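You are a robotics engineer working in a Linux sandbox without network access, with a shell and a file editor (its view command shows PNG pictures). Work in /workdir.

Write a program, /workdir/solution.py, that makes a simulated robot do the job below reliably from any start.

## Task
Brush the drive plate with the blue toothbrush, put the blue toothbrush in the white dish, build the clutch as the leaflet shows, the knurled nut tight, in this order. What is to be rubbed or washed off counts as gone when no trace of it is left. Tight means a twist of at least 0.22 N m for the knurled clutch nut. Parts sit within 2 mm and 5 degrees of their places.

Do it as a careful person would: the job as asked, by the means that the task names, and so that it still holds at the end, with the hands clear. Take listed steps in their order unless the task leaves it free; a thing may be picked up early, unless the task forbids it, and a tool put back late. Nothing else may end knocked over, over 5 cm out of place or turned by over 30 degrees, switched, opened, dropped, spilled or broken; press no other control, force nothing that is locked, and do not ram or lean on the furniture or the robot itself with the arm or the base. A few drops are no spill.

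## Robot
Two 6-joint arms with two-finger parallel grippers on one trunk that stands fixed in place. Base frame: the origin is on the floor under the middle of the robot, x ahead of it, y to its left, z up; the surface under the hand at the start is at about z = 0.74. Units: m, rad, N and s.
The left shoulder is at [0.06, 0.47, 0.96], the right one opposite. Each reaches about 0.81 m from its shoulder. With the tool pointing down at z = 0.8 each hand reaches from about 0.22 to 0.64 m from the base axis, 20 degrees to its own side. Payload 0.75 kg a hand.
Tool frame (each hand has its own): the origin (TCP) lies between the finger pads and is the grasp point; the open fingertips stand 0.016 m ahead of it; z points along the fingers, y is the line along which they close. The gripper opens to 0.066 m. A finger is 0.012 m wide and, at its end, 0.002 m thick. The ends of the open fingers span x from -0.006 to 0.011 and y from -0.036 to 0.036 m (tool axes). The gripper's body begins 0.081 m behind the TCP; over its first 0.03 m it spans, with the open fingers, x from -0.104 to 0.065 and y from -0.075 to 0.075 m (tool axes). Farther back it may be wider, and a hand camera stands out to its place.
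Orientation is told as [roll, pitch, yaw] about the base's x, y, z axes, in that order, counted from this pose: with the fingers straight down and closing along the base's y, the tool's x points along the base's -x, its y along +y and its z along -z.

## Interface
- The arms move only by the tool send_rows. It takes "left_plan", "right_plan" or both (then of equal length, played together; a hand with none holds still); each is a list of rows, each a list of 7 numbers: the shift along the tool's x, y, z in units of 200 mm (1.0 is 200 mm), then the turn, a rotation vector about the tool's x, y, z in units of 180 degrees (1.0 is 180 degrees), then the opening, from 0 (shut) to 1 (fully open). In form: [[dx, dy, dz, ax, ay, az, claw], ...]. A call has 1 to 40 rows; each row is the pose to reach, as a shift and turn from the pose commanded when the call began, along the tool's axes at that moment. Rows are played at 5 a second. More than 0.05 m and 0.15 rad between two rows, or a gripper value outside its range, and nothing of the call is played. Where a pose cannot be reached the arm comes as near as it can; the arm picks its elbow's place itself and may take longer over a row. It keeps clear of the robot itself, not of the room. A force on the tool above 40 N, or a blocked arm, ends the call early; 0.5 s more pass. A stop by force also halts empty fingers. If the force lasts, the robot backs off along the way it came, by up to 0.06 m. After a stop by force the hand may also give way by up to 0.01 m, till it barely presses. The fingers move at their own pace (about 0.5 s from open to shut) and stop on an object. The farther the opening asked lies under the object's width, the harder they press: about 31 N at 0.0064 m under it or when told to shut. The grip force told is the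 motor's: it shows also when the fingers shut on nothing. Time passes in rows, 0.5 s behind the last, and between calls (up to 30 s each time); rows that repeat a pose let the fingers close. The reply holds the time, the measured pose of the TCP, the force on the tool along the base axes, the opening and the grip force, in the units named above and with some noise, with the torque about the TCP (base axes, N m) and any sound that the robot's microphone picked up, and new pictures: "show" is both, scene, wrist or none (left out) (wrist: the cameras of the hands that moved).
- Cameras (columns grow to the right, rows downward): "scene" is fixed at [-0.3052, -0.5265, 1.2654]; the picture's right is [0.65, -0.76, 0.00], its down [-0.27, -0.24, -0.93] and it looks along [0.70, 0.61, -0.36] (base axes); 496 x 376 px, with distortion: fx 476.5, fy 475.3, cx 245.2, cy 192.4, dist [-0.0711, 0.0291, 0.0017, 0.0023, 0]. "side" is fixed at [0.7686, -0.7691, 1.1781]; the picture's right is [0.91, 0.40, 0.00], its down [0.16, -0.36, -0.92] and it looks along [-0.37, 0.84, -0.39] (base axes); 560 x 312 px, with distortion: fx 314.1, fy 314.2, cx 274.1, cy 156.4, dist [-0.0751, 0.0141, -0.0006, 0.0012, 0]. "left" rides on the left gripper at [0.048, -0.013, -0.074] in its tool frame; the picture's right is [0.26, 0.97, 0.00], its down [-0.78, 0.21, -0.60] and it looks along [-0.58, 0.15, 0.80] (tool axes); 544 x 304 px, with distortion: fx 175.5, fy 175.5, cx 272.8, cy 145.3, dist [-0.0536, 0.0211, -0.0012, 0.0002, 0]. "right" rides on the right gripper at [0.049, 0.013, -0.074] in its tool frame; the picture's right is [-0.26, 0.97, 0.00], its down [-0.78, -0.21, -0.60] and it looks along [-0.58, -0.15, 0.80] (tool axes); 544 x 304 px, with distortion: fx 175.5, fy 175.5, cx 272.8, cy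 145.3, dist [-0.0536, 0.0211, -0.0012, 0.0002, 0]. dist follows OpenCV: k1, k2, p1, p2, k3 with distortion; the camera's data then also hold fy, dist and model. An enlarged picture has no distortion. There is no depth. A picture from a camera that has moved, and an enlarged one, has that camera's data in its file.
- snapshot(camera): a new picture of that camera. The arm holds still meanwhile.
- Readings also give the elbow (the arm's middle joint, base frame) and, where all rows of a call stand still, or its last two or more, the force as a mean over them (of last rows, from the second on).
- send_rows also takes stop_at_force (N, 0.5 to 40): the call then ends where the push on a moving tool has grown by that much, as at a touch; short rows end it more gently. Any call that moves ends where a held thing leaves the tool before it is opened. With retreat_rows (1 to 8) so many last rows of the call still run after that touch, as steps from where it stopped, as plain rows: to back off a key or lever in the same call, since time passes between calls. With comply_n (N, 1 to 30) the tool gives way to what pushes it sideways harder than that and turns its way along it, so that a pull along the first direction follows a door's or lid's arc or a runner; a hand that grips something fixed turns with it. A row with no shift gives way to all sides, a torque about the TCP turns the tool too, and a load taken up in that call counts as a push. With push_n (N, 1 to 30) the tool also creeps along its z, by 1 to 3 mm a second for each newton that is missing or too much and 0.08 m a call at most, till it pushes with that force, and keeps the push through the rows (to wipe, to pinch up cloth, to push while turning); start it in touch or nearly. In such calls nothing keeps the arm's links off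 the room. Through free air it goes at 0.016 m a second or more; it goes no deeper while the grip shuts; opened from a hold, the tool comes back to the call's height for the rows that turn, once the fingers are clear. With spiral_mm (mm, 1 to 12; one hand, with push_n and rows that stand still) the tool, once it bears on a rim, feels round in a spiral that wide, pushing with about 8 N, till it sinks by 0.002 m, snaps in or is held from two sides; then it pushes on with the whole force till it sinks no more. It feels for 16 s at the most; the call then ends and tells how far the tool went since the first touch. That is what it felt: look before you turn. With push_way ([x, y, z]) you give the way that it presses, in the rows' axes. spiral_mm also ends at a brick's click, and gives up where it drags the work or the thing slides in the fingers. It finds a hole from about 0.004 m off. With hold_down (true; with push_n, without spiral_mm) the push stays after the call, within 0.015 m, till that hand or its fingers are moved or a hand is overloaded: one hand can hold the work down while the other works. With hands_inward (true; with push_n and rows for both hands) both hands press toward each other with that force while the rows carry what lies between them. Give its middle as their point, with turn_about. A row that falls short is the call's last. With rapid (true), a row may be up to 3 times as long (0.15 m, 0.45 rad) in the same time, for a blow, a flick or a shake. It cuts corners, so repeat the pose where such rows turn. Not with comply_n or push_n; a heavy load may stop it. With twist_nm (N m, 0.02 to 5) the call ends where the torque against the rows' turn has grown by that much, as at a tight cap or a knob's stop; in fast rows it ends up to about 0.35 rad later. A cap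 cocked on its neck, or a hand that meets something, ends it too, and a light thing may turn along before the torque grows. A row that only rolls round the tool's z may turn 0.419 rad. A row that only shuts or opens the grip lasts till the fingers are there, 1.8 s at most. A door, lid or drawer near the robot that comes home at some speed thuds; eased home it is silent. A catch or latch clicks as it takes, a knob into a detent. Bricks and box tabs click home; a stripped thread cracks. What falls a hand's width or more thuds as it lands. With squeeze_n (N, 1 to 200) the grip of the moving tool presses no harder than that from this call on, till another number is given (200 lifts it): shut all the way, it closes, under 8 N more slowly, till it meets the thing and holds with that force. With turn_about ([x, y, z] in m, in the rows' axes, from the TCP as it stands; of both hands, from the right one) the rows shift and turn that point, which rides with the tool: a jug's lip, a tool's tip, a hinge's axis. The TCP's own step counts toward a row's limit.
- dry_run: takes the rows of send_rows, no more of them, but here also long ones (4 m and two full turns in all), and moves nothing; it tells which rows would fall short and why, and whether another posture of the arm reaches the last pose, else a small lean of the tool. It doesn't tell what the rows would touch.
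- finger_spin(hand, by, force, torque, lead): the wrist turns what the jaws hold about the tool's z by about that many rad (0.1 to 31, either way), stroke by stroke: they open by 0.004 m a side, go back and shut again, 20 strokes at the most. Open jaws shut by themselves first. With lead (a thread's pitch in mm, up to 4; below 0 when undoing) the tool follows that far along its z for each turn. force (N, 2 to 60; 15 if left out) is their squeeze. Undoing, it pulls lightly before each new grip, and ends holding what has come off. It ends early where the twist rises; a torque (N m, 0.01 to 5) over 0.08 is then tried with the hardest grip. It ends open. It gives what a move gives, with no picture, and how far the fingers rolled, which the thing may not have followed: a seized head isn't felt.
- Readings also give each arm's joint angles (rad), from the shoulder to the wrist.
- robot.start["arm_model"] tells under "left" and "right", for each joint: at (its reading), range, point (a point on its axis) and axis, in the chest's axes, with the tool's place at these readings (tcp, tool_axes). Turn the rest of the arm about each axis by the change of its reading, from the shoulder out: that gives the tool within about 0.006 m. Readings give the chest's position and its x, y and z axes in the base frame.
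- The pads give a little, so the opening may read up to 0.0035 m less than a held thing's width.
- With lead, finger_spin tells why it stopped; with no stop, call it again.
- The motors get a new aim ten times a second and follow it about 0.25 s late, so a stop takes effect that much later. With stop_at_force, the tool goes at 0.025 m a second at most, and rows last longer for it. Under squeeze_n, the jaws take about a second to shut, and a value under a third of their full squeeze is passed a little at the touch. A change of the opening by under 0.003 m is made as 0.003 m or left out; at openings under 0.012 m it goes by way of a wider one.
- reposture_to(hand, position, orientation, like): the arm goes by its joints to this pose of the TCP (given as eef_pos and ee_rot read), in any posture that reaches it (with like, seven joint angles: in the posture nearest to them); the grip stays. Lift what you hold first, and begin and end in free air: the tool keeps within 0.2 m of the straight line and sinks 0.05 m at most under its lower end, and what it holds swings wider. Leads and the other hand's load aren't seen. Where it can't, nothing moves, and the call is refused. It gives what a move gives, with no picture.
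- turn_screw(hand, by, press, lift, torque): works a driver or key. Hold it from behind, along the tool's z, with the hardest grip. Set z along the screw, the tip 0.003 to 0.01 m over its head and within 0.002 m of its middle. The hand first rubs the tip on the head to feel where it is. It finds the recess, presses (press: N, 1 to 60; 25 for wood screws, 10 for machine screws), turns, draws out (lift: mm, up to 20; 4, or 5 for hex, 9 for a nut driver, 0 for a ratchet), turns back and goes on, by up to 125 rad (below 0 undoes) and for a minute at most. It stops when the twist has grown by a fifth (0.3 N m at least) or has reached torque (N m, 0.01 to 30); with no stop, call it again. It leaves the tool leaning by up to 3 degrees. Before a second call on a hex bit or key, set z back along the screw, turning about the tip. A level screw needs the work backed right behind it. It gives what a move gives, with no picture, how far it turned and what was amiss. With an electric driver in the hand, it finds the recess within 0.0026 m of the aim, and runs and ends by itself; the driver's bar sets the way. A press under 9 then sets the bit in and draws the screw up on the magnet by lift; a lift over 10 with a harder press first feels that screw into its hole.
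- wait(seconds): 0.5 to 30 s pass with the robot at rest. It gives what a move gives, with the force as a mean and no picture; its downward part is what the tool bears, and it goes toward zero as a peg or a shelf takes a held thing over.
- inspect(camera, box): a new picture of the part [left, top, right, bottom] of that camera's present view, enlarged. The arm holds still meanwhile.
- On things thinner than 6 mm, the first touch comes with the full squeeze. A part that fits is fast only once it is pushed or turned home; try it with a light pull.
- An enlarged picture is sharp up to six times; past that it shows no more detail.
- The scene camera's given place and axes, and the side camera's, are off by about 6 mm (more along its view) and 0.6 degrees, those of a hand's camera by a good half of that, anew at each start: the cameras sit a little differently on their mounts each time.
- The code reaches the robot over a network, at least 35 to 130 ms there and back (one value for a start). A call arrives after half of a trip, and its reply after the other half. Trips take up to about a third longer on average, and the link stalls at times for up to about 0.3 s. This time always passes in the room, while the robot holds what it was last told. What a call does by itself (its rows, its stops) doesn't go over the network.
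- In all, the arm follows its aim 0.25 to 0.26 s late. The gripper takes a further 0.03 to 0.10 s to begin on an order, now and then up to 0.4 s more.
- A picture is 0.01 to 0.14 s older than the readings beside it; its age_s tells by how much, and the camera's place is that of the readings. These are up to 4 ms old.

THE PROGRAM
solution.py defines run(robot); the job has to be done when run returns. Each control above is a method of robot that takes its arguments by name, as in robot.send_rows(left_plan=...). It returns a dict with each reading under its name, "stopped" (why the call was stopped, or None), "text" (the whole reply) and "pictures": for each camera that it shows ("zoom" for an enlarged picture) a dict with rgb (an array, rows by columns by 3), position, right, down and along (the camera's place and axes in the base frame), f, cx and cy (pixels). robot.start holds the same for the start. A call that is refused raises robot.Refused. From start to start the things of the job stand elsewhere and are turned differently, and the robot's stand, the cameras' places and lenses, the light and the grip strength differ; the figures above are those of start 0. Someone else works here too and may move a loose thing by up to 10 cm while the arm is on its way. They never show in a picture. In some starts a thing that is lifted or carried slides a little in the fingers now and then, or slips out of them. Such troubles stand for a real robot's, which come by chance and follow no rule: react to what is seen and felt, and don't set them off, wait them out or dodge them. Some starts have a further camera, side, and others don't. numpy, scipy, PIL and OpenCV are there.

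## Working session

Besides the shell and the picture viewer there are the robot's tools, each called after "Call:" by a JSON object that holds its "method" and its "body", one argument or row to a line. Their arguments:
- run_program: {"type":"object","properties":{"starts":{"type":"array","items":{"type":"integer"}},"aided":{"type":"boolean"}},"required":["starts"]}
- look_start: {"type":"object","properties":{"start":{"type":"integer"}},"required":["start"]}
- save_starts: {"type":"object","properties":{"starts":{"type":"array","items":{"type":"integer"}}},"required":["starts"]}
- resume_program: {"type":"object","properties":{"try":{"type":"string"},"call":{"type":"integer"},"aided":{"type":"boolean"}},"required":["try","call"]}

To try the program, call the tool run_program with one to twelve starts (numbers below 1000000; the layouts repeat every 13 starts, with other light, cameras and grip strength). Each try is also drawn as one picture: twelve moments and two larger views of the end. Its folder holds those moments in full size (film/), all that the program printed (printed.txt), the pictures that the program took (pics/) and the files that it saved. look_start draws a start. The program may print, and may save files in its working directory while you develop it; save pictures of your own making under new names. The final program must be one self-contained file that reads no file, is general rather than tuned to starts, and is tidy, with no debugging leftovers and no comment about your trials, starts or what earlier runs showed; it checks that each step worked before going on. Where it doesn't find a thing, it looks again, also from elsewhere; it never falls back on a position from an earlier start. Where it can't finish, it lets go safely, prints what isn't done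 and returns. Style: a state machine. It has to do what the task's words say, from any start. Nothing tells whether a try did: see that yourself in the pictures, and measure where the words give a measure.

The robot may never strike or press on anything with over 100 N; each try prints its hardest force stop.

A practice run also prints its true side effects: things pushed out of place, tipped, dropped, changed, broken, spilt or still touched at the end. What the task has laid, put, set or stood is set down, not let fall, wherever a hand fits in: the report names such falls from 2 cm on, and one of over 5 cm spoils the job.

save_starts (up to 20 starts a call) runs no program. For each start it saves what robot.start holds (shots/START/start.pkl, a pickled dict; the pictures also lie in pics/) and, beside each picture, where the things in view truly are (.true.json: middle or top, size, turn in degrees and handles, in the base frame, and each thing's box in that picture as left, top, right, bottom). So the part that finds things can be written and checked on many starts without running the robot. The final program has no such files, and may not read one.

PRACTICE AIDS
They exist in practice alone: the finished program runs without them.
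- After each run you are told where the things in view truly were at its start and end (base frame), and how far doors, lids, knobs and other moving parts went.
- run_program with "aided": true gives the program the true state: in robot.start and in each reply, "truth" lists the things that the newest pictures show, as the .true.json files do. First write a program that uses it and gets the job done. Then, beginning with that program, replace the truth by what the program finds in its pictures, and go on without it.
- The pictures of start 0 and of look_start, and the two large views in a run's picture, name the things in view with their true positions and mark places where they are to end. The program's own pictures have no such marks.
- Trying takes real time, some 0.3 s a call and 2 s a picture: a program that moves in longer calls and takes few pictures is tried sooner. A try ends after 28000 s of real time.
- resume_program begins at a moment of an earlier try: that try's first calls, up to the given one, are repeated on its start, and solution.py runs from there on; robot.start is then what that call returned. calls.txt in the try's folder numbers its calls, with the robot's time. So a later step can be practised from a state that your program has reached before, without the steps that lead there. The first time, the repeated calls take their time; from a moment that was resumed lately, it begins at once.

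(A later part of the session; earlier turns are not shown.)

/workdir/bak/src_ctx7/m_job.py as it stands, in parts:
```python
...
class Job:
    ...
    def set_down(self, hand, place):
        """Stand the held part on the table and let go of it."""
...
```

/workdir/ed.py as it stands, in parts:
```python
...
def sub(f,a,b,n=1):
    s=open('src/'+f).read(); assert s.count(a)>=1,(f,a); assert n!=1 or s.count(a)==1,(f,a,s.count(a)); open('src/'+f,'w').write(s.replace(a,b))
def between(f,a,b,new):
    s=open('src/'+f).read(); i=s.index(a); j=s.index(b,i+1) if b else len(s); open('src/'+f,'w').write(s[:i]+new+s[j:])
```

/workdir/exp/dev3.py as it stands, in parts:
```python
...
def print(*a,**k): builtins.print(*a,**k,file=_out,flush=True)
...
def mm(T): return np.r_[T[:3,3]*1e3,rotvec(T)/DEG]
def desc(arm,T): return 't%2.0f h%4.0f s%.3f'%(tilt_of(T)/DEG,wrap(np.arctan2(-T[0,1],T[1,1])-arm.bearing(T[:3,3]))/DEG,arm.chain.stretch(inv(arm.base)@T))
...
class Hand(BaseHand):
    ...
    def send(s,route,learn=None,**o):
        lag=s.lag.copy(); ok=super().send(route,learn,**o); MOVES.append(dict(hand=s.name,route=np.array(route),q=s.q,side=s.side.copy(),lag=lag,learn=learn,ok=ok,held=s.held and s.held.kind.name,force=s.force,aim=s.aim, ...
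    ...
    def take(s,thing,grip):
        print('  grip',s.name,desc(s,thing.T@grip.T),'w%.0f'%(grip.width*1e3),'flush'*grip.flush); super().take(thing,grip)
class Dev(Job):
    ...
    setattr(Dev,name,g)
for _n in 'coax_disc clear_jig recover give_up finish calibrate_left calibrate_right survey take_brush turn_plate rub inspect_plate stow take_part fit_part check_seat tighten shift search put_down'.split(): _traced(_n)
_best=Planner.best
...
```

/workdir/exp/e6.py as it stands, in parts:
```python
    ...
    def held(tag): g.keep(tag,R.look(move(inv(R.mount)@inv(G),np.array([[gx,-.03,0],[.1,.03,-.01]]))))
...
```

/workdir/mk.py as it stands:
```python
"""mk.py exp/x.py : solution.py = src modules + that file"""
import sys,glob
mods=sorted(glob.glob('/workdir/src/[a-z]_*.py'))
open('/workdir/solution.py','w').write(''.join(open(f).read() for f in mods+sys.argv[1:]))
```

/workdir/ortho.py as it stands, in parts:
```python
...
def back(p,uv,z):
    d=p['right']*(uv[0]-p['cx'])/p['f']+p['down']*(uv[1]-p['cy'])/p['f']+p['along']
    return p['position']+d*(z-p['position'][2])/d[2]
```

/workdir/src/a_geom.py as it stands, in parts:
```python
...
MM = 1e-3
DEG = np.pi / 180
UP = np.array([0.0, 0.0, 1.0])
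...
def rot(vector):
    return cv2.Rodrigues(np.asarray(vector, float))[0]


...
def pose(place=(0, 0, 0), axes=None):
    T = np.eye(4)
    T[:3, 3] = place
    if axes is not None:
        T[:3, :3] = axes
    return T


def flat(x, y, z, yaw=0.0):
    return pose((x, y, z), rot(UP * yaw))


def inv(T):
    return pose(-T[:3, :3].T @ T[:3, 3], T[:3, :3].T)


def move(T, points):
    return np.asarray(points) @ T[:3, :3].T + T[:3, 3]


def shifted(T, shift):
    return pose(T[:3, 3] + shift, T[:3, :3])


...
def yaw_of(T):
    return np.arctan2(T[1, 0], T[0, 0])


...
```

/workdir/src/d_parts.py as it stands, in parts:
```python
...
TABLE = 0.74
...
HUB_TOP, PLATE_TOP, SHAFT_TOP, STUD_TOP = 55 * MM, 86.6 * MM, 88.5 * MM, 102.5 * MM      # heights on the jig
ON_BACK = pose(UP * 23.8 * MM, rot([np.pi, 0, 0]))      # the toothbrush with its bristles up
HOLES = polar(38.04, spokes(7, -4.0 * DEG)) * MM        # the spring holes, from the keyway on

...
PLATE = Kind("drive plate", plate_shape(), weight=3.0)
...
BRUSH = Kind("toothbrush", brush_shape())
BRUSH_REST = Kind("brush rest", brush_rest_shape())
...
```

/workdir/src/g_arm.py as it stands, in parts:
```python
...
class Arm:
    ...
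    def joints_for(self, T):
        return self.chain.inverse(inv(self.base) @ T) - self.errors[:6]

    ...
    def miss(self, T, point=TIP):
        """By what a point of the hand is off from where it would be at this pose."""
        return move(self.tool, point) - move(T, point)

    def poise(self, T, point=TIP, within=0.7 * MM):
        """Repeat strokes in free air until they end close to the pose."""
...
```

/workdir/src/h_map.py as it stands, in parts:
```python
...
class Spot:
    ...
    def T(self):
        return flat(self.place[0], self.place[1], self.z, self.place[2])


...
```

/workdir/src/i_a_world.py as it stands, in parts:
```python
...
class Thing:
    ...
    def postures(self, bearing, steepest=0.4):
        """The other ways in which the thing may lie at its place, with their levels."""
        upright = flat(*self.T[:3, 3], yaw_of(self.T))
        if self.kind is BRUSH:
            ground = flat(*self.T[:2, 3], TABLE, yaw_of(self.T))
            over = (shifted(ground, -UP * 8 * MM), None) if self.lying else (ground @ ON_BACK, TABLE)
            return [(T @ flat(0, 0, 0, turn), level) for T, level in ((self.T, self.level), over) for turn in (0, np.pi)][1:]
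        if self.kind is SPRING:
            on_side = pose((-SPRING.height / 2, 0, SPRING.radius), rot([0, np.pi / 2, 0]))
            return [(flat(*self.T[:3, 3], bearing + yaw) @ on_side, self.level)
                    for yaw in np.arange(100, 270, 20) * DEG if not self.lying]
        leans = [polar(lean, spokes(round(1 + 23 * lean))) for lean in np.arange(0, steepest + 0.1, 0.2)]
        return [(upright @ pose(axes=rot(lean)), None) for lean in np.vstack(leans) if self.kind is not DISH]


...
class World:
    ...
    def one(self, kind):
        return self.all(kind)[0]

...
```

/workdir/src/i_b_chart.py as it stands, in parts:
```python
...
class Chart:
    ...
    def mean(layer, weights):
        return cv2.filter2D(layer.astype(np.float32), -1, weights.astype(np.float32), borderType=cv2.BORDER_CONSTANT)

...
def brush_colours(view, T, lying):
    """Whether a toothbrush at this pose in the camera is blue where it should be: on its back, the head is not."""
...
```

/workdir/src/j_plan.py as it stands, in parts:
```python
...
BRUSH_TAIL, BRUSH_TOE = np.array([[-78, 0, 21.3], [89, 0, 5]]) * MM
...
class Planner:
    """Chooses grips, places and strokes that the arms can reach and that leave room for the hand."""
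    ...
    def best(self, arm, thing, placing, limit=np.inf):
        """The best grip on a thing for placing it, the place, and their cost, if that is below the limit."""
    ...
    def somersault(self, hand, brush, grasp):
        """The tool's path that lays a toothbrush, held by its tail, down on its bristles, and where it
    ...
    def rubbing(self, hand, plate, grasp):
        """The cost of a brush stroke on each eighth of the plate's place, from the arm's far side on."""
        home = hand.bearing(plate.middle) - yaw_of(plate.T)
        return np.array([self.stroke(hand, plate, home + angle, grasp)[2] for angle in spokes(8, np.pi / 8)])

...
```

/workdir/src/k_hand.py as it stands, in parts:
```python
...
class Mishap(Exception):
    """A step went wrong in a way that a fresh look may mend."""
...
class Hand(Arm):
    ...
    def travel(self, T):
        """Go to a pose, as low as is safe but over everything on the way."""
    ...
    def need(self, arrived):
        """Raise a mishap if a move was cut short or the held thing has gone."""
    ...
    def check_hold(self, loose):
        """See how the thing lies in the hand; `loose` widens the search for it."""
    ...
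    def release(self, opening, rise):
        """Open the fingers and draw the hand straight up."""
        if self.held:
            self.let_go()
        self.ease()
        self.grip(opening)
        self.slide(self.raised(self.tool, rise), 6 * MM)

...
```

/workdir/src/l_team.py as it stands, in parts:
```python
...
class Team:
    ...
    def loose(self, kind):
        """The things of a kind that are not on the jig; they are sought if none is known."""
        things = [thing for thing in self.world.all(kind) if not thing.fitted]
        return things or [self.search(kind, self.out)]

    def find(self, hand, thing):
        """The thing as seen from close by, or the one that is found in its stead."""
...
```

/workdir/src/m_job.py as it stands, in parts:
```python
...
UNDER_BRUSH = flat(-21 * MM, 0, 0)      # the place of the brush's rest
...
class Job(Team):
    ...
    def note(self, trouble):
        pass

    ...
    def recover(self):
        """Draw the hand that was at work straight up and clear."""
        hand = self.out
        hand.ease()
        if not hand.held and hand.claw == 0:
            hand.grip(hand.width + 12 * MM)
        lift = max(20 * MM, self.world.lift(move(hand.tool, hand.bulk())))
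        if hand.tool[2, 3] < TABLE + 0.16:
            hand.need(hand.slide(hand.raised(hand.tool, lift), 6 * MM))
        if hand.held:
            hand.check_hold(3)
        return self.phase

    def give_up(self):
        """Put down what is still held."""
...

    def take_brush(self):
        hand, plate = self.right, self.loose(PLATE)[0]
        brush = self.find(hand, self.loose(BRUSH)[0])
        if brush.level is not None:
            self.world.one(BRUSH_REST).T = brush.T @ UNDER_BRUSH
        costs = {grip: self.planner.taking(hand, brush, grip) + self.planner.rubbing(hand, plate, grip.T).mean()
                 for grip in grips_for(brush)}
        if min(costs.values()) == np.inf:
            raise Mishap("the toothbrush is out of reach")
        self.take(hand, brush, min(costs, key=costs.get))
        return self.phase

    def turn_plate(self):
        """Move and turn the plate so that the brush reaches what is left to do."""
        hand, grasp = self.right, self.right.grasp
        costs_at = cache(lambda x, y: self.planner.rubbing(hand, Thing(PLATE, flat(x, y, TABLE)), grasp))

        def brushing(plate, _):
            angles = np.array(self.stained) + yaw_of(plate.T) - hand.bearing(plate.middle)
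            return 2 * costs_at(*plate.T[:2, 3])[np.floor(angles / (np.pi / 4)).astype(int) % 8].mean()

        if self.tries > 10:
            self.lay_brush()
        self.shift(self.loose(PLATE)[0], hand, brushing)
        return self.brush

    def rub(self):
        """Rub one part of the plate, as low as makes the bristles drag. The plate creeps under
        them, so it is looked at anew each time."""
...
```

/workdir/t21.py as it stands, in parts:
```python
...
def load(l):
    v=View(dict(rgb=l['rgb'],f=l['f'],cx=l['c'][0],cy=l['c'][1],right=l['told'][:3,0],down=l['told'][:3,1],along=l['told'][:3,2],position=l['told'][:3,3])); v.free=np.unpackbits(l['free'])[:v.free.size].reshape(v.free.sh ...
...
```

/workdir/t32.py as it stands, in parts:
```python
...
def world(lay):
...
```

```bash
cd /workdir && cat > e1.py <<'E'
from ed import *
between('m_job.py','    def take_brush(self):','    def turn_plate(self):','''    def take_brush(self):
        """Take the toothbrush by its head, or by its tail if it lies on its back."""
        hand, plate = self.right, self.loose(PLATE)[0]
        brush = self.find(hand, self.loose(BRUSH)[0])
        if brush.level is not None and not brush.lying:
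            self.world.one(BRUSH_REST).T = brush.T @ UNDER_BRUSH
        grip, _, _ = self.planner.best(
            hand, brush, lambda grip: (0.0 if brush.lying else self.planner.rubbing(hand, plate, grip.T).mean(), None))
        if not grip:
            raise Mishap("the toothbrush is out of reach")
        self.take(hand, brush, grip)
        return self.turn_brush if grip.flush else self.phase

    def turn_brush(self):
        """Turn the toothbrush end over end, onto its bristles."""
        hand, brush = self.right, self.right.held
        cost, path, place = self.planner.somersault(hand, brush, hand.grasp)
        if cost == np.inf:
            raise Mishap("there is no room to turn the toothbrush")
        hand.travel(shifted(path[0], UP * 25 * MM))
        hand.need(hand.poise(shifted(path[0], UP * 12 * MM), within=2 * MM))
        hand.need(hand.send([hand.joints_for(T) for T in (*path, path[-1])]))
        hand.note("flip", hand.miss(path[-1]))
        hand.release(hand.width + 10 * MM, 40 * MM)
        brush.T = flat(*place[:2, 3], TABLE - 8 * MM, yaw_of(place))
        return self.take_brush

''')
sub('m_job.py','''            hand.check_hold(3)
        return self.phase
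''','''            hand.check_hold(3)
        by_tail = hand.held and hand.held.kind is BRUSH and hand.hold.flush
        return self.turn_brush if by_tail and self.phase != self.give_up else self.phase
''')
E
python3 e1.py; cat ed.py; grep -n "def take_brush" -B3 -A3 src/m_job.py; grep -n "def turn_plate" -B3 -A3 src/m_job.py
sed -i "s/for _n in 'coax_disc /for _n in 'turn_brush coax_disc /" exp/dev3.py
cat > exp/flip.py <<'E'
# ---- the brush is turned on its back and then brought back, again and again
import os
RNG=np.random.default_rng(int.from_bytes(os.urandom(4),'little'))
_tb=Dev.take_brush
def _take(s):
    h=s.right; k=s.__dict__.setdefault('k',0)
    if s.__dict__.get('spoil',1):
        b=s.find(h,s.loose(BRUSH)[0]); tail=move(b.T,BRUSH_TAIL); z=max(TABLE,tail[2]-.0025) if b.level else TABLE
        print('SPOIL',k,mm(b.T)); b.T=flat(*b.T[:2,3],z,yaw_of(b.T))@ON_BACK; b.level=z
        g,_,c=s.planner.best(h,b,lambda g:(0,None))
        if g is None: return s.finish
        s.take(h,b,g); s.spoil=0; s.k+=1; return s.turn_brush
    return _tb(s)
Dev.take_brush=_take
def _rub(s):
    h=s.right
    if s.k>=3: return s.finish
    b=h.held; rest=s.world.one(BRUSH_REST); h.set_down(shifted(rest.T@inv(UNDER_BRUSH),UP*.001)); s.spoil=1; s.tries=0
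    return s.brush
Dev.rub=_rub
_som=Planner.somersault
def _so(s,hand,b,G):
    r=_som(s,hand,b,G); print('  somersault %.1f'%r[0],r[1] is not None and (desc(hand,r[1][0]),mm(r[2]),hand.joints_for(r[1][0]))); return r
Planner.somersault=_so
E
python3 mk.py exp/dev3.py exp/flip.py
```

```text
import re
def sub(f,a,b,n=1):
    s=open('src/'+f).read(); assert s.count(a)>=1,(f,a); assert n!=1 or s.count(a)==1,(f,a,s.count(a)); open('src/'+f,'w').write(s.replace(a,b))
def between(f,a,b,new):
    s=open('src/'+f).read(); i=s.index(a); j=s.index(b,i+1) if b else len(s); open('src/'+f,'w').write(s[:i]+new+s[j:])
139-            return self.take_brush
140-        return self.rub if self.stained else self.inspect_plate
141-
142:    def take_brush(self):
143-        """Take the toothbrush by its head, or by its tail if it lies on its back."""
144-        hand, plate = self.right, self.loose(PLATE)[0]
145-        brush = self.find(hand, self.loose(BRUSH)[0])
166-        brush.T = flat(*place[:2, 3], TABLE - 8 * MM, yaw_of(place))
167-        return self.take_brush
168-
169:    def turn_plate(self):
170-        """Move and turn the plate so that the brush reaches what is left to do."""
171-        hand, grasp = self.right, self.right.grasp
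172-        costs_at = cache(lambda x, y: self.planner.rubbing(hand, Thing(PLATE, flat(x, y, TABLE)), grasp))
```

```bash
cd /workdir && cat > e1.py <<'E'
from ed import *
sub('d_parts.py','''ON_BACK = pose(UP * 23.8 * MM, rot([np.pi, 0, 0]))      # the toothbrush with its bristles up
''','''ON_BRISTLES = pose(-UP * 10 * MM, rot([0, -7 * DEG, 0]))        # the two ways for the toothbrush to lie
ON_BACK = pose(UP * 23.8 * MM, rot([np.pi, 0, 0]))
''')
sub('i_a_world.py','(shifted(ground, -UP * 8 * MM), None)','(ground @ ON_BRISTLES, None)')
sub('m_job.py','brush.T = flat(*place[:2, 3], TABLE - 8 * MM, yaw_of(place))','brush.T = flat(*place[:2, 3], TABLE, yaw_of(place)) @ ON_BRISTLES')
sub('m_job.py','''        grip, _, _ = self.planner.best(
            hand, brush, lambda grip: (0.0 if brush.lying else self.planner.rubbing(hand, plate, grip.T).mean(), None))
''','''        using = cache(lambda grip: (0.0 if brush.lying else self.planner.rubbing(hand, plate, grip.T).mean(), None))
        grip, _, _ = self.planner.best(hand, brush, using)
''')
E
python3 e1.py; python3 mk.py exp/dev3.py exp/flip.py; cat > t33.py <<'E'
from lib import *
import pickle
from t21 import load
for run in('036_start89','037_start88','036_start78','036_start85'):
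    D=pickle.load(open(f'runs/{run}/log.pkl','rb'))['log']; o=[]
    for i,l in enumerate(D):
        if l['tag']=='sight_toothbrush': v=load(l); o.append('%d:%d%d'%(i,brush_colours(v,l['Ts'][0],False),brush_colours(v,l['Ts'][0],True)))
    print(run,*o)
E
python3 t33.py
```

```text
036_start89 33:10 34:01 35:00 37:01 38:01 39:01 40:01 41:01 42:01 43:01 44:01 45:01
037_start88 33:10 34:10 39:10 40:10 45:10 46:10
036_start78 51:10 52:10 75:10
036_start85 33:10 34:10 57:10
```

Call:
{"method": "run_program", "body": {
  "starts": [89,78,67,70],
  "aided": true
}}

```text
start 89: the program ran to its end; ended at 809 s after 278 calls; force stops 0; side effects: none; picture: runs/038_start89/film.png
truly, at the start (base frame, m): blue toothbrush middle [0.413, -0.114, 0.755], turned -2.0 degrees; drive plate middle [0.414, 0.015, 0.757], turned -103.0 degrees; brush dish top [0.495, -0.284, 0.744], turned -112.0 degrees; friction disc middle [0.584, 0.332, 0.756], turned -93.0 degrees; steel disc middle [0.579, -0.046, 0.755], turned -88.0 degrees; friction disc middle [0.594, 0.521, 0.756], turned -115.0 degrees; clutch spring middle [0.463, 0.261, 0.751], turned -78.0 degrees; clutch spring middle [0.323, 0.357, 0.751], turned -104.0 degrees; clutch spring middle [0.484, 0.41, 0.751], turned 77.0 degrees; clutch spring middle [0.564, 0.42, 0.751], turned 68.0 degrees; clutch spring middle [0.492, 0.331, 0.751], turned 48.0 degrees; clutch spring middle [0.487, 0.53, 0.751], turned -61.0 degrees; clutch spring middle [0.476, 0.295, 0.751], turned -77.0 degrees; spring cover middle [0.36, 0.244, 0.746], turned 77.0 degrees; knurled clutch nut middle [0.396, 0.133, 0.747], turned 154.0 degrees; brush rest middle [0.391, -0.113, 0.748], turned -1.0 degrees
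truly, at the end (base frame, m): blue toothbrush middle [0.325, -0.165, 0.747], turned -75.0 degrees; drive plate middle [0.414, 0.015, 0.757], turned -103.0 degrees; brush dish top [0.495, -0.284, 0.744], turned -112.0 degrees; friction disc middle [0.584, 0.332, 0.756], turned -93.0 degrees; steel disc middle [0.579, -0.046, 0.755], turned -88.0 degrees; friction disc middle [0.594, 0.521, 0.756], turned -115.0 degrees; clutch spring middle [0.463, 0.261, 0.751], turned -78.0 degrees; clutch spring middle [0.323, 0.357, 0.751], turned -104.0 degrees; clutch spring middle [0.484, 0.41, 0.751], turned 77.0 degrees; clutch spring middle [0.564, 0.42, 0.751], turned 68.0 degrees; clutch spring middle [0.492, 0.331, 0.751], turned 48.0 degrees; clutch spring middle [0.487, 0.53, 0.751], turned -61.0 degrees; clutch spring middle [0.476, 0.295, 0.751], turned -77.0 degrees; spring cover middle [0.36, 0.244, 0.746], turned 77.0 degrees; knurled clutch nut middle [0.396, 0.133, 0.747], turned 154.0 degrees; brush rest middle [0.391, -0.113, 0.748], turned -1.0 degrees

start 78: the program ran to its end; ended at 881 s after 296 calls; force stops 0; side effects: none; picture: runs/038_start78/film.png
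truly, at the start (base frame, m): blue toothbrush middle [0.425, -0.091, 0.755], turned -1.0 degrees; drive plate middle [0.376, 0.01, 0.757], turned 92.0 degrees; brush dish top [0.516, -0.233, 0.744], turned -61.0 degrees; friction disc middle [0.624, 0.383, 0.756], turned -93.0 degrees; steel disc middle [0.602, 0.032, 0.755], turned -97.0 degrees; friction disc middle [0.5, 0.594, 0.756], turned -87.0 degrees; clutch spring middle [0.588, 0.644, 0.751], turned 51.0 degrees; clutch spring middle [0.304, 0.544, 0.751], turned 44.0 degrees; clutch spring middle [0.342, 0.492, 0.751], turned 169.0 degrees; clutch spring middle [0.517, 0.097, 0.751], turned 39.0 degrees; clutch spring middle [0.529, 0.368, 0.751], turned -132.0 degrees; clutch spring middle [0.641, 0.242, 0.751], turned 62.0 degrees; clutch spring middle [0.585, 0.112, 0.751], turned -40.0 degrees; spring cover middle [0.434, 0.395, 0.746], turned 138.0 degrees; knurled clutch nut middle [0.382, 0.213, 0.747], turned 6.0 degrees; brush rest middle [0.404, -0.091, 0.748], turned 0.0 degrees
truly, at the end (base frame, m): blue toothbrush middle [0.357, -0.146, 0.747], turned -60.0 degrees; drive plate middle [0.376, 0.01, 0.757], turned 92.0 degrees; brush dish top [0.516, -0.233, 0.744], turned -61.0 degrees; friction disc middle [0.624, 0.383, 0.756], turned -93.0 degrees; steel disc middle [0.602, 0.032, 0.755], turned -97.0 degrees; friction disc middle [0.5, 0.594, 0.756], turned -87.0 degrees; clutch spring middle [0.588, 0.644, 0.751], turned 51.0 degrees; clutch spring middle [0.304, 0.544, 0.751], turned 44.0 degrees; clutch spring middle [0.342, 0.492, 0.751], turned 169.0 degrees; clutch spring middle [0.517, 0.097, 0.751], turned 39.0 degrees; clutch spring middle [0.529, 0.368, 0.751], turned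 -132.0 degrees; clutch spring middle [0.641, 0.242, 0.751], turned 62.0 degrees; clutch spring middle [0.585, 0.112, 0.751], turned -40.0 degrees; spring cover middle [0.434, 0.395, 0.746], turned 138.0 degrees; knurled clutch nut middle [0.382, 0.213, 0.747], turned 6.0 degrees; wooden rest middle [0.602, 0.032, 0.747], turned -97.0 degrees

start 67: the program ran to its end; ended at 323 s after 113 calls; force stops 0; side effects: none; picture: runs/038_start67/film.png
truly, at the start (base frame, m): blue toothbrush middle [0.462, -0.114, 0.755], turned -8.0 degrees; drive plate middle [0.371, 0.003, 0.757], turned -89.0 degrees; brush dish top [0.495, -0.28, 0.744], turned -87.0 degrees; friction disc middle [0.54, 0.347, 0.756], turned -101.0 degrees; steel disc middle [0.545, -0.008, 0.755], turned -91.0 degrees; friction disc middle [0.557, 0.535, 0.756], turned -97.0 degrees; clutch spring middle [0.316, 0.532, 0.751], turned 36.0 degrees; clutch spring middle [0.382, 0.439, 0.751], turned 0.0 degrees; clutch spring middle [0.549, 0.113, 0.751], turned -105.0 degrees; clutch spring middle [0.286, 0.372, 0.751], turned -103.0 degrees; clutch spring middle [0.434, 0.36, 0.751], turned 1.0 degrees; clutch spring middle [0.38, 0.307, 0.751], turned -161.0 degrees; clutch spring middle [0.36, 0.647, 0.751], turned -68.0 degrees; spring cover middle [0.283, 0.278, 0.746], turned -120.0 degrees; knurled clutch nut middle [0.275, 0.128, 0.747], turned 34.0 degrees; brush rest middle [0.441, -0.111, 0.748], turned -8.0 degrees
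truly, at the end (base frame, m): blue toothbrush middle [0.282, -0.209, 0.747], turned -51.0 degrees; drive plate middle [0.371, 0.003, 0.757], turned -89.0 degrees; brush dish top [0.495, -0.28, 0.744], turned -87.0 degrees; friction disc middle [0.54, 0.347, 0.756], turned -101.0 degrees; steel disc middle [0.545, -0.008, 0.755], turned -91.0 degrees; friction disc middle [0.557, 0.535, 0.756], turned -97.0 degrees; clutch spring middle [0.316, 0.532, 0.751], turned 36.0 degrees; clutch spring middle [0.382, 0.439, 0.751], turned 0.0 degrees; clutch spring middle [0.549, 0.113, 0.751], turned -105.0 degrees; clutch spring middle [0.286, 0.372, 0.751], turned -103.0 degrees; clutch spring middle [0.434, 0.36, 0.751], turned 1.0 degrees; clutch spring middle [0.38, 0.307, 0.751], turned -161.0 degrees; clutch spring middle [0.36, 0.647, 0.751], turned -68.0 degrees; spring cover middle [0.283, 0.278, 0.746], turned -120.0 degrees; knurled clutch nut middle [0.275, 0.128, 0.747], turned 34.0 degrees; brush rest middle [0.441, -0.111, 0.748], turned -8.0 degrees

start 70: the program ran to its end; ended at 511 s after 177 calls; force stops 0; side effects: none; picture: runs/038_start70/film.png
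truly, at the start (base frame, m): blue toothbrush middle [0.417, -0.087, 0.755], turned -8.0 degrees; drive plate middle [0.409, 0.053, 0.757], turned 54.0 degrees; brush dish top [0.537, -0.224, 0.744], turned -115.0 degrees; friction disc middle [0.576, 0.418, 0.756], turned -83.0 degrees; steel disc middle [0.601, 0.053, 0.755], turned -61.0 degrees; friction disc middle [0.565, 0.552, 0.756], turned -89.0 degrees; clutch spring middle [0.381, 0.57, 0.751], turned 36.0 degrees; clutch spring middle [0.6, 0.334, 0.751], turned -110.0 degrees; clutch spring middle [0.372, 0.252, 0.751], turned -171.0 degrees; clutch spring middle [0.411, 0.519, 0.751], turned -166.0 degrees; clutch spring middle [0.699, 0.623, 0.751], turned -159.0 degrees; clutch spring middle [0.504, 0.331, 0.751], turned -172.0 degrees; clutch spring middle [0.29, 0.295, 0.751], turned 82.0 degrees; spring cover middle [0.433, 0.418, 0.746], turned 174.0 degrees; knurled clutch nut middle [0.648, 0.228, 0.747], turned 174.0 degrees; brush rest middle [0.396, -0.084, 0.748], turned -7.0 degrees
truly, at the end (base frame, m): blue toothbrush middle [0.426, -0.084, 0.756], turned -10.0 degrees; drive plate middle [0.409, 0.053, 0.757], turned 54.0 degrees; brush dish top [0.537, -0.224, 0.744], turned -115.0 degrees; friction disc middle [0.576, 0.418, 0.756], turned -83.0 degrees; steel disc middle [0.601, 0.053, 0.755], turned -61.0 degrees; friction disc middle [0.565, 0.552, 0.756], turned -89.0 degrees; clutch spring middle [0.381, 0.57, 0.751], turned 36.0 degrees; clutch spring middle [0.6, 0.334, 0.751], turned -110.0 degrees; clutch spring middle [0.372, 0.252, 0.751], turned -171.0 degrees; clutch spring middle [0.411, 0.519, 0.751], turned -166.0 degrees; clutch spring middle [0.699, 0.623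, 0.751], turned -159.0 degrees; clutch spring middle [0.504, 0.331, 0.751], turned -172.0 degrees; clutch spring middle [0.29, 0.295, 0.751], turned 82.0 degrees; spring cover middle [0.433, 0.418, 0.746], turned 174.0 degrees; knurled clutch nut middle [0.648, 0.228, 0.747], turned 174.0 degrees; wooden rest middle [0.565, 0.552, 0.747], turned -89.0 degrees
```

```bash
cd /workdir; for r in 89 78; do sed -n '/== turn_brush\|SPOIL/,$p' runs/038_start$r/out.txt | cut -c1-170 | head -48; echo; done
```

```text
SPOIL 0 [ 409.47 -110.77  740.5     0.      0.     -1.43]
  grip right t50 h -55 s0.386 w13 flush
  34 sight toothbrush 0.53 59 [-2.2 -0.4 -0.1 -0.2 -0.3 -0.6]  T(413,-114,15) d[-6  4 14] y-2/-1 t177
  take [-0.3 -0.  -1.4] [-1.3 -3.6  2.4] w29.0
  closed [ 0.   2.3 -1.3] [-1.  -1.4  1.8] w12.1
  35 hold toothbrush 0.57 13 [-1.6  0.9  1.2 -0.2 -1.3 -0.2] w12.1 wide 0.44 T(412,-112,52) d[-8  2 13] y-2/-1 t177
== turn_brush t=264 cpu 21 
  somersault 0.4 ('t57 h  59 s0.494', array([ 317.01, -154.19,  732.67,   -0.98,   -1.28,  -75.  ]), array([ 1.11,  0.67,  1.43, -0.65,  1.82, -0.69]))
Trouble: the toothbrush slipped out of the hand.
== recover t=281 cpu 22 
== take_brush t=284 cpu 22 
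  36 sight toothbrush 0.56 73 [ 14.6  15.3  -5.6   3.5   0.7 -15.1]  T(325,-165,7) d[-58 141 -56] y-75/90 t80
  37 sight toothbrush 0.47 68 [ 15.7  35.1   2.7   0.1   5.9 -12.3]  T(325,-165,7) d[-78 138 -48] y-75/93 t80
  38 sight toothbrush 0.61 98 [ -7.1  11.2  -5.4   6.2  -9.3 -11.4]  T(325,-165,7) d[-47 119 -56] y-75/93 t80
== search t=297 cpu 25 
  40 sight toothbrush 0.40 57 [ 7.8 -5.  -0.4  2.6  4.2  1.2]  T(325,-165,7) d[-13  -6   7] y-75/-73 t80
  41 sight toothbrush 0.40 52 [ -2.2 -10.7  -0.3   1.8   1.1  -0.6]  T(325,-165,7) d[-15   1   7] y-75/-75 t80
  46 sight toothbrush 0.39 53 [  2.2 -10.5  -0.9   3.3   4.3   0.3]  T(325,-165,7) d[-14  -4   6] y-75/-74 t80
  53 sight toothbrush 0.38 51 [-1.5 -9.2  0.9  2.8  0.4 -0.9]  T(325,-165,7) d[-15   1   8] y-75/-75 t80
  63 sight toothbrush 0.42 54 [-17.4  -2.7  -5.8  -0.4   7.1   7.1]  T(325,-165,7) d[-14  21   1] y-75/-67 t80
  64 sight toothbrush 0.43 48 [-35.1  -5.4 -10.7   1.6   9.4   6.9]  T(325,-165,7) d[-16  32  -4] y-75/-67 t80
Trouble: no toothbrush is to be found.
== recover t=440 cpu 42 
== take_brush t=443 cpu 42 
  65 sight toothbrush 0.51 65 [ 14.9  16.   -7.1   6.   -6.  -14.1]  T(325,-165,7) d[-58 140 -58] y-75/90 t80
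  66 sight toothbrush 0.48 68 [ 11.8  37.6   5.4   1.2   4.2 -13.5]  T(325,-165,7) d[-79 134 -45] y-75/91 t80
  67 sight toothbrush 0.52 83 [  9.7   8.7   0.8   5.9  -1.  -14.6]  T(325,-165,7) d[-50 138 -50] y-75/90 t80
== search t=481 cpu 45 
  69 sight toothbrush 0.38 54 [ 9.5 -6.1 -4.  -1.8  5.   0.9]  T(325,-165,7) d[-12  -8   3] y-75/-73 t80
  70 sight toothbrush 0.40 54 [ -0.2 -10.7  -3.3  -0.5   0.1  -0.9]  T(325,-165,7) d[-14  -1   4] y-75/-75 t80
  75 sight toothbrush 0.38 51 [  1.9 -10.2  -2.3   1.2   1.1  -0.7]  T(325,-165,7) d[-14  -3   5] y-75/-75 t80
  82 sight toothbrush 0.38 54 [ 7.6 -9.5 -1.   1.9  6.4  0.9]  T(325,-165,7) d[-12 -10   6] y-75/-73 t80
  92 sight toothbrush 0.42 48 [-33.8  -2.  -24.  -12.1  25.5  10.4]  T(325,-165,7) d[-13  34 -19] y-75/-66 t80
  93 sight toothbrush 0.42 48 [-33.5  -6.5 -18.4  -8.9  12.2   5.8]  T(325,-165,7) d[-13  30 -12] y-75/-69 t80
Trouble: no toothbrush is to be found.
== recover t=624 cpu 62 
== take_brush t=626 cpu 62 
  94 sight toothbrush 0.49 62 [ 33.3   9.4   6.4  -2.7   3.5 -15. ]  T(325,-165,7) d[-59 162 -44] y-75/90 t80
  95 sight toothbrush 0.44 66 [ 20.5  33.8   4.7   0.8   8.1 -12.2]  T(325,-165,7) d[-78 144 -46] y-75/93 t80
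  96 sight toothbrush 0.52 83 [  7.6   7.8  -2.7   4.9  -1.7 -14.4]  T(325,-165,7) d[-48 136 -53] y-75/90 t80
== search t=663 cpu 65 
  98 sight toothbrush 0.40 54 [ 0.4 -5.3 -0.9  1.8  0.3 -0.9]  T(325,-165,7) d[-15   1   6] y-75/-75 t80
  99 sight toothbrush 0.40 53 [ -0.4 -10.6  -2.4   0.7   2.9  -0.2]  T(325,-165,7) d[-14  -1   5] y-75/-74 t80
  104 sight toothbrush 0.39 51 [ 1.4 -9.4 -1.6  1.2  0.9 -0.5]  T(325,-165,7) d[-14  -2   5] y-75/-75 t80
  111 sight toothbrush 0.49 59 [-19.9  -1.8  -0.3   0.9  -0.3   8.3]  T(325,-165,7) d[-18  23   7] y-75/-70 t80
  112 sight toothbrush 0.38 51 [ 1.6 -9.1 -3.2  0.1  1.7 -0.4]  T(325,-165,7) d[-14  -2   4] y-75/-74 t80
  122 sight toothbrush 0.32 42 [-18.3  -0.2  -9.2 -10.7  -0.7  -6.7]  T(325,-165,7) d[-10  25  -2] y-75/-81 t80
  123 sight toothbrush 0.43 54 [-19.2  -6.7 -13.7 -17.6   3.4  -4. ]  T(325,-165,7) d[-8 19 -7] y-75/-78 t80

SPOIL 0 [427.84 -90.84 740.64   0.     0.    -1.37]
  grip right t50 h -55 s0.410 w13 flush
  34 sight toothbrush 0.58 65 [-3.1 -0.8 -0.3 -0.1 -0.1 -0.4]  T(425,-91,15) d[ 0  1 15] y-1/-1 t177
  take [ 0.4 -0.2 -0.9] [-1.1 -3.3  2.2] w29.0
  closed [ 0.5  0.1 -1.2] [-1.2 -3.2  2.7] w12.3
  35 hold toothbrush 0.39 10 [-0.1 -0.7 -0.2 -0.3  0.2  0.1] w12.3 wide 0.49 T(425,-90,50) d[ 0  1 15] y0/-1 t177
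== turn_brush t=272 cpu 20 
  somersault 0.5 ('t58 h  77 s0.499', array([ 355.58, -143.06,  732.67,   -0.79,   -1.36,  -60.  ]), array([ 1.11,  0.68,  1.41, -0.84,  1.7 , -0.86]))
   TEXT stopped in row 10 (right hand): the held thing left the tool; the commanded pose is now the measured one
Trouble: the toothbrush slipped out of the hand.
== recover t=287 cpu 22 
== take_brush t=290 cpu 22 
  36 sight toothbrush 0.75 118 [65.  20.9 -0.6 -0.   0.  -7.9]  T(359,-198,19) d[ 4  2 -9] y-52/-52 t8
  grip right t50 h-105 s0.491 w13 flush
  37 sight toothbrush 0.31 32 [ 9.4  5.9 -1.1 -0.   0.2  3.3]  T(359,-198,19) d[  5 -10  -8] y-52/-55 t8
Trouble: the toothbrush is not where it was.
== recover t=305 cpu 23 
== take_brush t=307 cpu 23 
  38 sight toothbrush 0.61 97 [ 0.6 -1.6 -1.3  0.1  0.  -0.6]  T(359,-198,19) d[ 6  2 -7] y-52/-51 t8
  grip right t50 h-105 s0.489 w13 flush
  39 sight toothbrush 0.48 50 [ 8.3  4.8 -0.6 -0.   0.1  1.8]  T(359,-198,19) d[ 7 -7 -7] y-52/-53 t8
Trouble: the toothbrush is not where it was.
== recover t=323 cpu 24 
== take_brush t=325 cpu 24 
  40 sight toothbrush 0.66 105 [ 0.   0.4 -0.3  0.  -0.   0.2]  T(359,-198,19) d[ 5  2 -7] y-52/-51 t8
== search t=332 cpu 24 
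  42 sight toothbrush 0.93 149 [ 8.2  2.1 -4.7  6.4 -8.9 -2.7]  T(359,-198,19) d[  4   1 -10] y-52/-53 t8
  43 sight toothbrush 0.53 84 [52.4 -2.2 -0.4  0.2 14.9  4.5]  T(359,-198,19) d[-32  40  -6] y-52/-45 t8
  44 sight toothbrush 0.79 127 [ 0.2  2.6 -1.6  0.1  0.   1.4]  T(359,-198,19) d[ 5  2 -8] y-52/-51 t8
  grip right t30 h-104 s0.457 w13 flush
  45 sight toothbrush 0.70 88 [ 8.8  5.7 -0.8  0.   0.2  2.8]  T(359,-198,19) d[ 6 -9 -7] y-52/-54 t8
  take [ 0.5 -0.4 -1.8] [-3.  -3.6  3. ] w28.9
  closed [ 0.8  0.7 -2. ] [-2.2 -5.1  3.4] w11.7
  46 hold toothbrush 0.58 31 [-0.2  1.2 -4.9  0.2  3.   0.2] w11.7 wide 0.67 T(359,-197,56) d[  6 -10  -2] y-52/-54 t7
== turn_brush t=369 cpu 30 
  somersault 0.7 ('t80 h  77 s0.511', array([ 355.58, -143.06,  732.67,   -0.79,   -1.36,  -60.  ]), array([ 1.15,  0.86,  1.33, -1.08,  1.93, -0.83]))
Trouble: the toothbrush slipped out of the hand.
== recover t=386 cpu 31 
== take_brush t=389 cpu 31 
  47 sight toothbrush 0.22 21 [-31.4 -49.7  12.5   8.2  -0.8 -17.5]  T(357,-146,7) d[-14 127 -14] y-60/102 t80
  48 sight toothbrush 0.20 19 [-33.9 -40.6   5.7   2.4   1.7 -19.9]  T(357,-146,7) d[-22 121 -21] y-60/99 t80
  49 sight toothbrush 0.36 58 [-32.7  17.6  -0.9   6.6   8.9 -34.7]  T(357,-146,7) d[-73  95 -28] y-60/85 t80
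== search t=402 cpu 34 
  55 sight toothbrush 0.50 74 [ 6.5  1.5 -4.5 -1.3  1.3  3.5]  T(357,-146,7) d[ 3 -6  2] y-60/-58 t80
  62 sight toothbrush 0.36 57 [ 3.6 -8.1 -2.8  0.9 -4.4 -2.6]  T(357,-146,7) d[-9 -7  4] y-60/-61 t80
  63 sight toothbrush 0.50 70 [-8.5  1.4  1.   2.  -2.7 -0.1]  T(357,-146,7) d[-4  8  8] y-60/-62 t80
Trouble: no toothbrush is to be found.
== recover t=536 cpu 49 
```

```bash
cd /workdir && for r in 67 70; do sed -n '/== turn_brush\|SPOIL/,$p' runs/038_start$r/out.txt | cut -c1-170 | head -48; echo; done
```

```text
SPOIL 0 [ 459.75 -115.74  740.65    0.      0.     -7.26]
  grip right t50 h -56 s0.422 w13 flush
  34 sight toothbrush 0.61 68 [-0.9 -2.  -0.1 -0.1 -0.1 -0.6]  T(462,-114,15) d[-3  0 14] y-8/-7 t177
  take [ 0.5 -1.1 -1.9] [-0.8 -4.   2.5] w29.0
  closed [ 0.8 -0.9 -2.7] [-0.4 -3.   2. ] w12.0
  35 hold toothbrush 0.67 12 [ 0.2 -0.8  2.  -0.2 -2.2 -0.7] w12.0 wide 0.39 T(462,-115,52) d[-4  1 12] y-8/-6 t177
== turn_brush t=259 cpu 20 
  somersault 0.2 ('t56 h  59 s0.492', array([ 317.01, -154.19,  732.67,   -0.98,   -1.28,  -75.  ]), array([ 1.08,  0.64,  1.45, -0.57,  1.8 , -0.62]))
   TEXT stopped in row 17 (right hand): the held thing left the tool; the commanded pose is now the measured one
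Trouble: the toothbrush slipped out of the hand.
== recover t=274 cpu 21 
== take_brush t=277 cpu 21 
  36 sight toothbrush 0.15 18 [-12.2  51.7   4.9  -3.    0.8  21.3]  T(282,-209,7) d[ 64 147  -9] y-51/-60 t80
  37 sight toothbrush 0.34 42 [ 2.9 46.2  7.1  0.9  0.4 -0.8]  T(282,-209,7) d[ 60 131  -7] y-51/-82 t80
  38 sight toothbrush 0.25 33 [-28.5  42.7  12.  -10.3  -0.7  25.3]  T(282,-209,7) d[ 54 163  -2] y-51/-56 t80
== search t=294 cpu 24 
  40 sight toothbrush 0.75 120 [ -0.3  -9.  -10.2 -23.5  -3.2  -1.4]  T(282,-209,7) d[-5  3 -4] y-51/-51 t80
Trouble: the toothbrush is out of reach.
== recover t=303 cpu 27 
== take_brush t=307 cpu 27 
  41 sight toothbrush 0.79 127 [ 2.2  1.3 -0.2  2.8  4.   3.5]  T(282,-209,7) d[-2  0 -5] y-51/-49 t80
Trouble: the toothbrush is out of reach.
== recover t=308 cpu 28 
== take_brush t=312 cpu 28 
  42 sight toothbrush 0.76 121 [ 2.5  5.3 -5.8  2.1  1.1  0.8]  T(282,-209,7) d[  1   0 -12] y-51/-49 t80
Trouble: the toothbrush is out of reach.
== recover t=313 cpu 30 
== take_brush t=317 cpu 30 
  43 sight toothbrush 0.76 122 [ 0.5  1.3 -1.6  0.4 -0.7 -0.6]  T(282,-209,7) d[  2   0 -14] y-51/-49 t80
Trouble: the toothbrush is out of reach.
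== recover t=318 cpu 32 
== take_brush t=322 cpu 32 
  44 sight toothbrush 0.75 120 [ 0.3  0.7 -1.3 -0.1  0.1  0. ]  T(282,-209,7) d[  2   0 -15] y-51/-49 t80
Trouble: the toothbrush is out of reach.
Traceback (most recent call last):
  File "solution.py", line 2135, in run
    state = state and state()
                      ~~~~~^^
  File "solution.py", line 2727, in _take
    return _tb(s)
  File "solution.py", line 2683, in g
    print('\n=='[name not in('rub','inspect_plate'):],name,'t=%.0f'%max(h.reply['time'] for h in s.hands),'cpu %.0f'%time.process_time(),s.step[0].name if name in('take_p
                                                                                                                                                                          
  File "solution.py", line 2242, in take_brush
    raise Mishap("the toothbrush is out of reach")
<run_path>.Mishap: the toothbrush is out of reach

During handling of the above exception, another exception occurred:

SPOIL 0 [419.43 -84.02 740.55   0.     0.    -7.82]
  grip right t50 h -63 s0.440 w13 flush
  34 sight toothbrush 0.58 63 [-1.4 -0.5 -0.  -0.1 -0.1 -0.7]  T(417,-87,15) d[ 1  4 14] y-8/-7 t177
  take [-0.  -0.  -1.2] [-2.8 -2.9  3.2] w29.0
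  closed [ 0.2  1.  -1. ] [-1.3 -3.2  2.1] w12.1
  35 hold toothbrush 0.75 16 [ 0.9  1.   1.3 -0.  -2.1  0.4] w12.1 wide 0.75 T(418,-87,50) d[ 1  3 12] y-8/-8 t178
== turn_brush t=269 cpu 21 
  somersault 0.7 ('t56 h-115 s0.375', array([ 382.99, -245.81,  732.67,    1.37,   -1.05,  104.99]), array([0.29, 0.33, 2.02, 1.09, 1.15, 0.91]))
   TEXT stopped in row 16 (right hand): the held thing left the tool; the commanded pose is now the measured one
Trouble: the toothbrush slipped out of the hand.
== recover t=288 cpu 22 
== take_brush t=292 cpu 22 
  36 sight toothbrush 0.09 14 [-43.6 -42.1  14.9   4.8   5.7 -17.9]  T(296,-227,7) d[ 158 -108   14] y92/89 t80
  37 sight toothbrush 0.48 74 [  8.1 -52.1  28.2  15.5  15.9  31.5]  T(296,-227,7) d[153 -52  27] y92/140 t80
  38 sight toothbrush 0.15 21 [ 43.9 -17.2   3.6  -0.4  -5.3 -23.6]  T(296,-227,7) d[108 -34   3] y92/83 t80
== search t=307 cpu 25 
  40 sight toothbrush 0.46 62 [ -3.9  -5.6  -7.1 -20.4  -2.4   4.1]  T(296,-227,7) d[  6 -47  -1] y92/-86 t80
  41 sight toothbrush 0.47 67 [  5.8  -6.8  -6.7 -19.4  -6.2   2.1]  T(296,-227,7) d[  6 -47  -1] y92/-87 t80
  46 sight toothbrush 0.49 79 [ 24.2  -8.4 -10.  -24.3  -0.4   3.3]  T(296,-227,7) d[  4 -21  -4] y92/-87 t80
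  47 sight toothbrush 0.41 63 [32.3 -3.7 -5.2  0.5 -3.3  2.2]  T(296,-227,7) d[  5 -30   2] y92/-88 t80
  54 sight toothbrush 0.49 78 [ 36.3  -2.9 -10.  -21.5  -1.5   4.4]  T(296,-227,7) d[  6 -35  -4] y92/-85 t80
  55 sight toothbrush 0.79 111 [ 4.4 12.4 -6.  29.3 -6.2  4.7]  T(296,-227,7) d[ 3  4 -1] y92/93 t80
  grip right t43 h  45 s0.400 w12 
  56 sight toothbrush 0.31 18 [-4.1 -2.4  1.1 -0.2  0.7 -0.9]  T(296,-227,7) d[ 6  1 -2] y92/92 t80
Trouble: the toothbrush is not where it was.
== recover t=399 cpu 39 
== take_brush t=401 cpu 39 
  57 sight toothbrush 0.81 117 [ 1.3  1.1  1.4 -1.5 -0.6  0.8]  T(296,-227,7) d[2 5 1] y92/93 t80
  grip right t29 h  45 s0.447 w12 
  58 sight toothbrush 0.51 30 [-4.3 -0.1  1.8 -0.4 -1.4 -2. ]  T(296,-227,7) d[4 0 2] y92/91 t80
  take [ 0.5 -1.5 -0.7] [-3.6 -2.9  2. ] w31.9
  take [-1.1 -0.3  0.2] [-3.5 -2.3  1.9] w31.9
  closed [1.  0.2 0.2] [-2.7 -3.8  1.2] w0.0
Trouble: the fingers missed the toothbrush.
== recover t=431 cpu 41 
== take_brush t=433 cpu 41 
  59 sight toothbrush 0.82 115 [ 3.7  2.1 -0.1  0.4 -1.1  4.3]  T(296,-227,7) d[2 4 3] y92/94 t80
  grip right t45 h  48 s0.390 w12 
  60 sight toothbrush 0.60 27 [-12.   -1.2  -2.6   0.8   4.5  -4.1]  T(296,-227,7) d[ 2 -6 -2] y92/93 t80
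  take [-0.3 -0.8 -0.2] [-2.9 -1.6  2.4] w31.9
  closed [-0.1 -0.6 -0.2] [-4.1 -1.5  4.6] w13.4
  61 hold toothbrush 0.38 19 [-1.8  0.8 -4.2 -0.3 -3.1 -0.1] w13.2 wide 0.24 T(297,-225,42) d[ 1 -9 -5] y94/91 t75
  62 hold toothbrush 0.14 6 [-0.2  0.5 -1.5 -0.  -1.2  0. ] w13.2 wide 0.30 T(427,-86,33) d[-6  4 -1] y-7/-6 t104
  set [0.6 0.5 5.3] [-5.9 -5.3 11.2] w13.1
  63 sight toothbrush 0.93 141 [ 4.8  3.1  0.   0.   0.  -5.6]  T(426,-84,16) d[ 1  4 -1] y-10/-11 t175
SPOIL 1 [427.22 -80.45 741.05   0.     0.   -11.14]
  grip right t50 h -66 s0.459 w13 flush
  64 sight toothbrush 0.18 18 [-12.7  -7.9  -0.2  -0.2   0.   -6.2]  T(426,-84,16) d[-10  14  14] y-10/-5 t175
```

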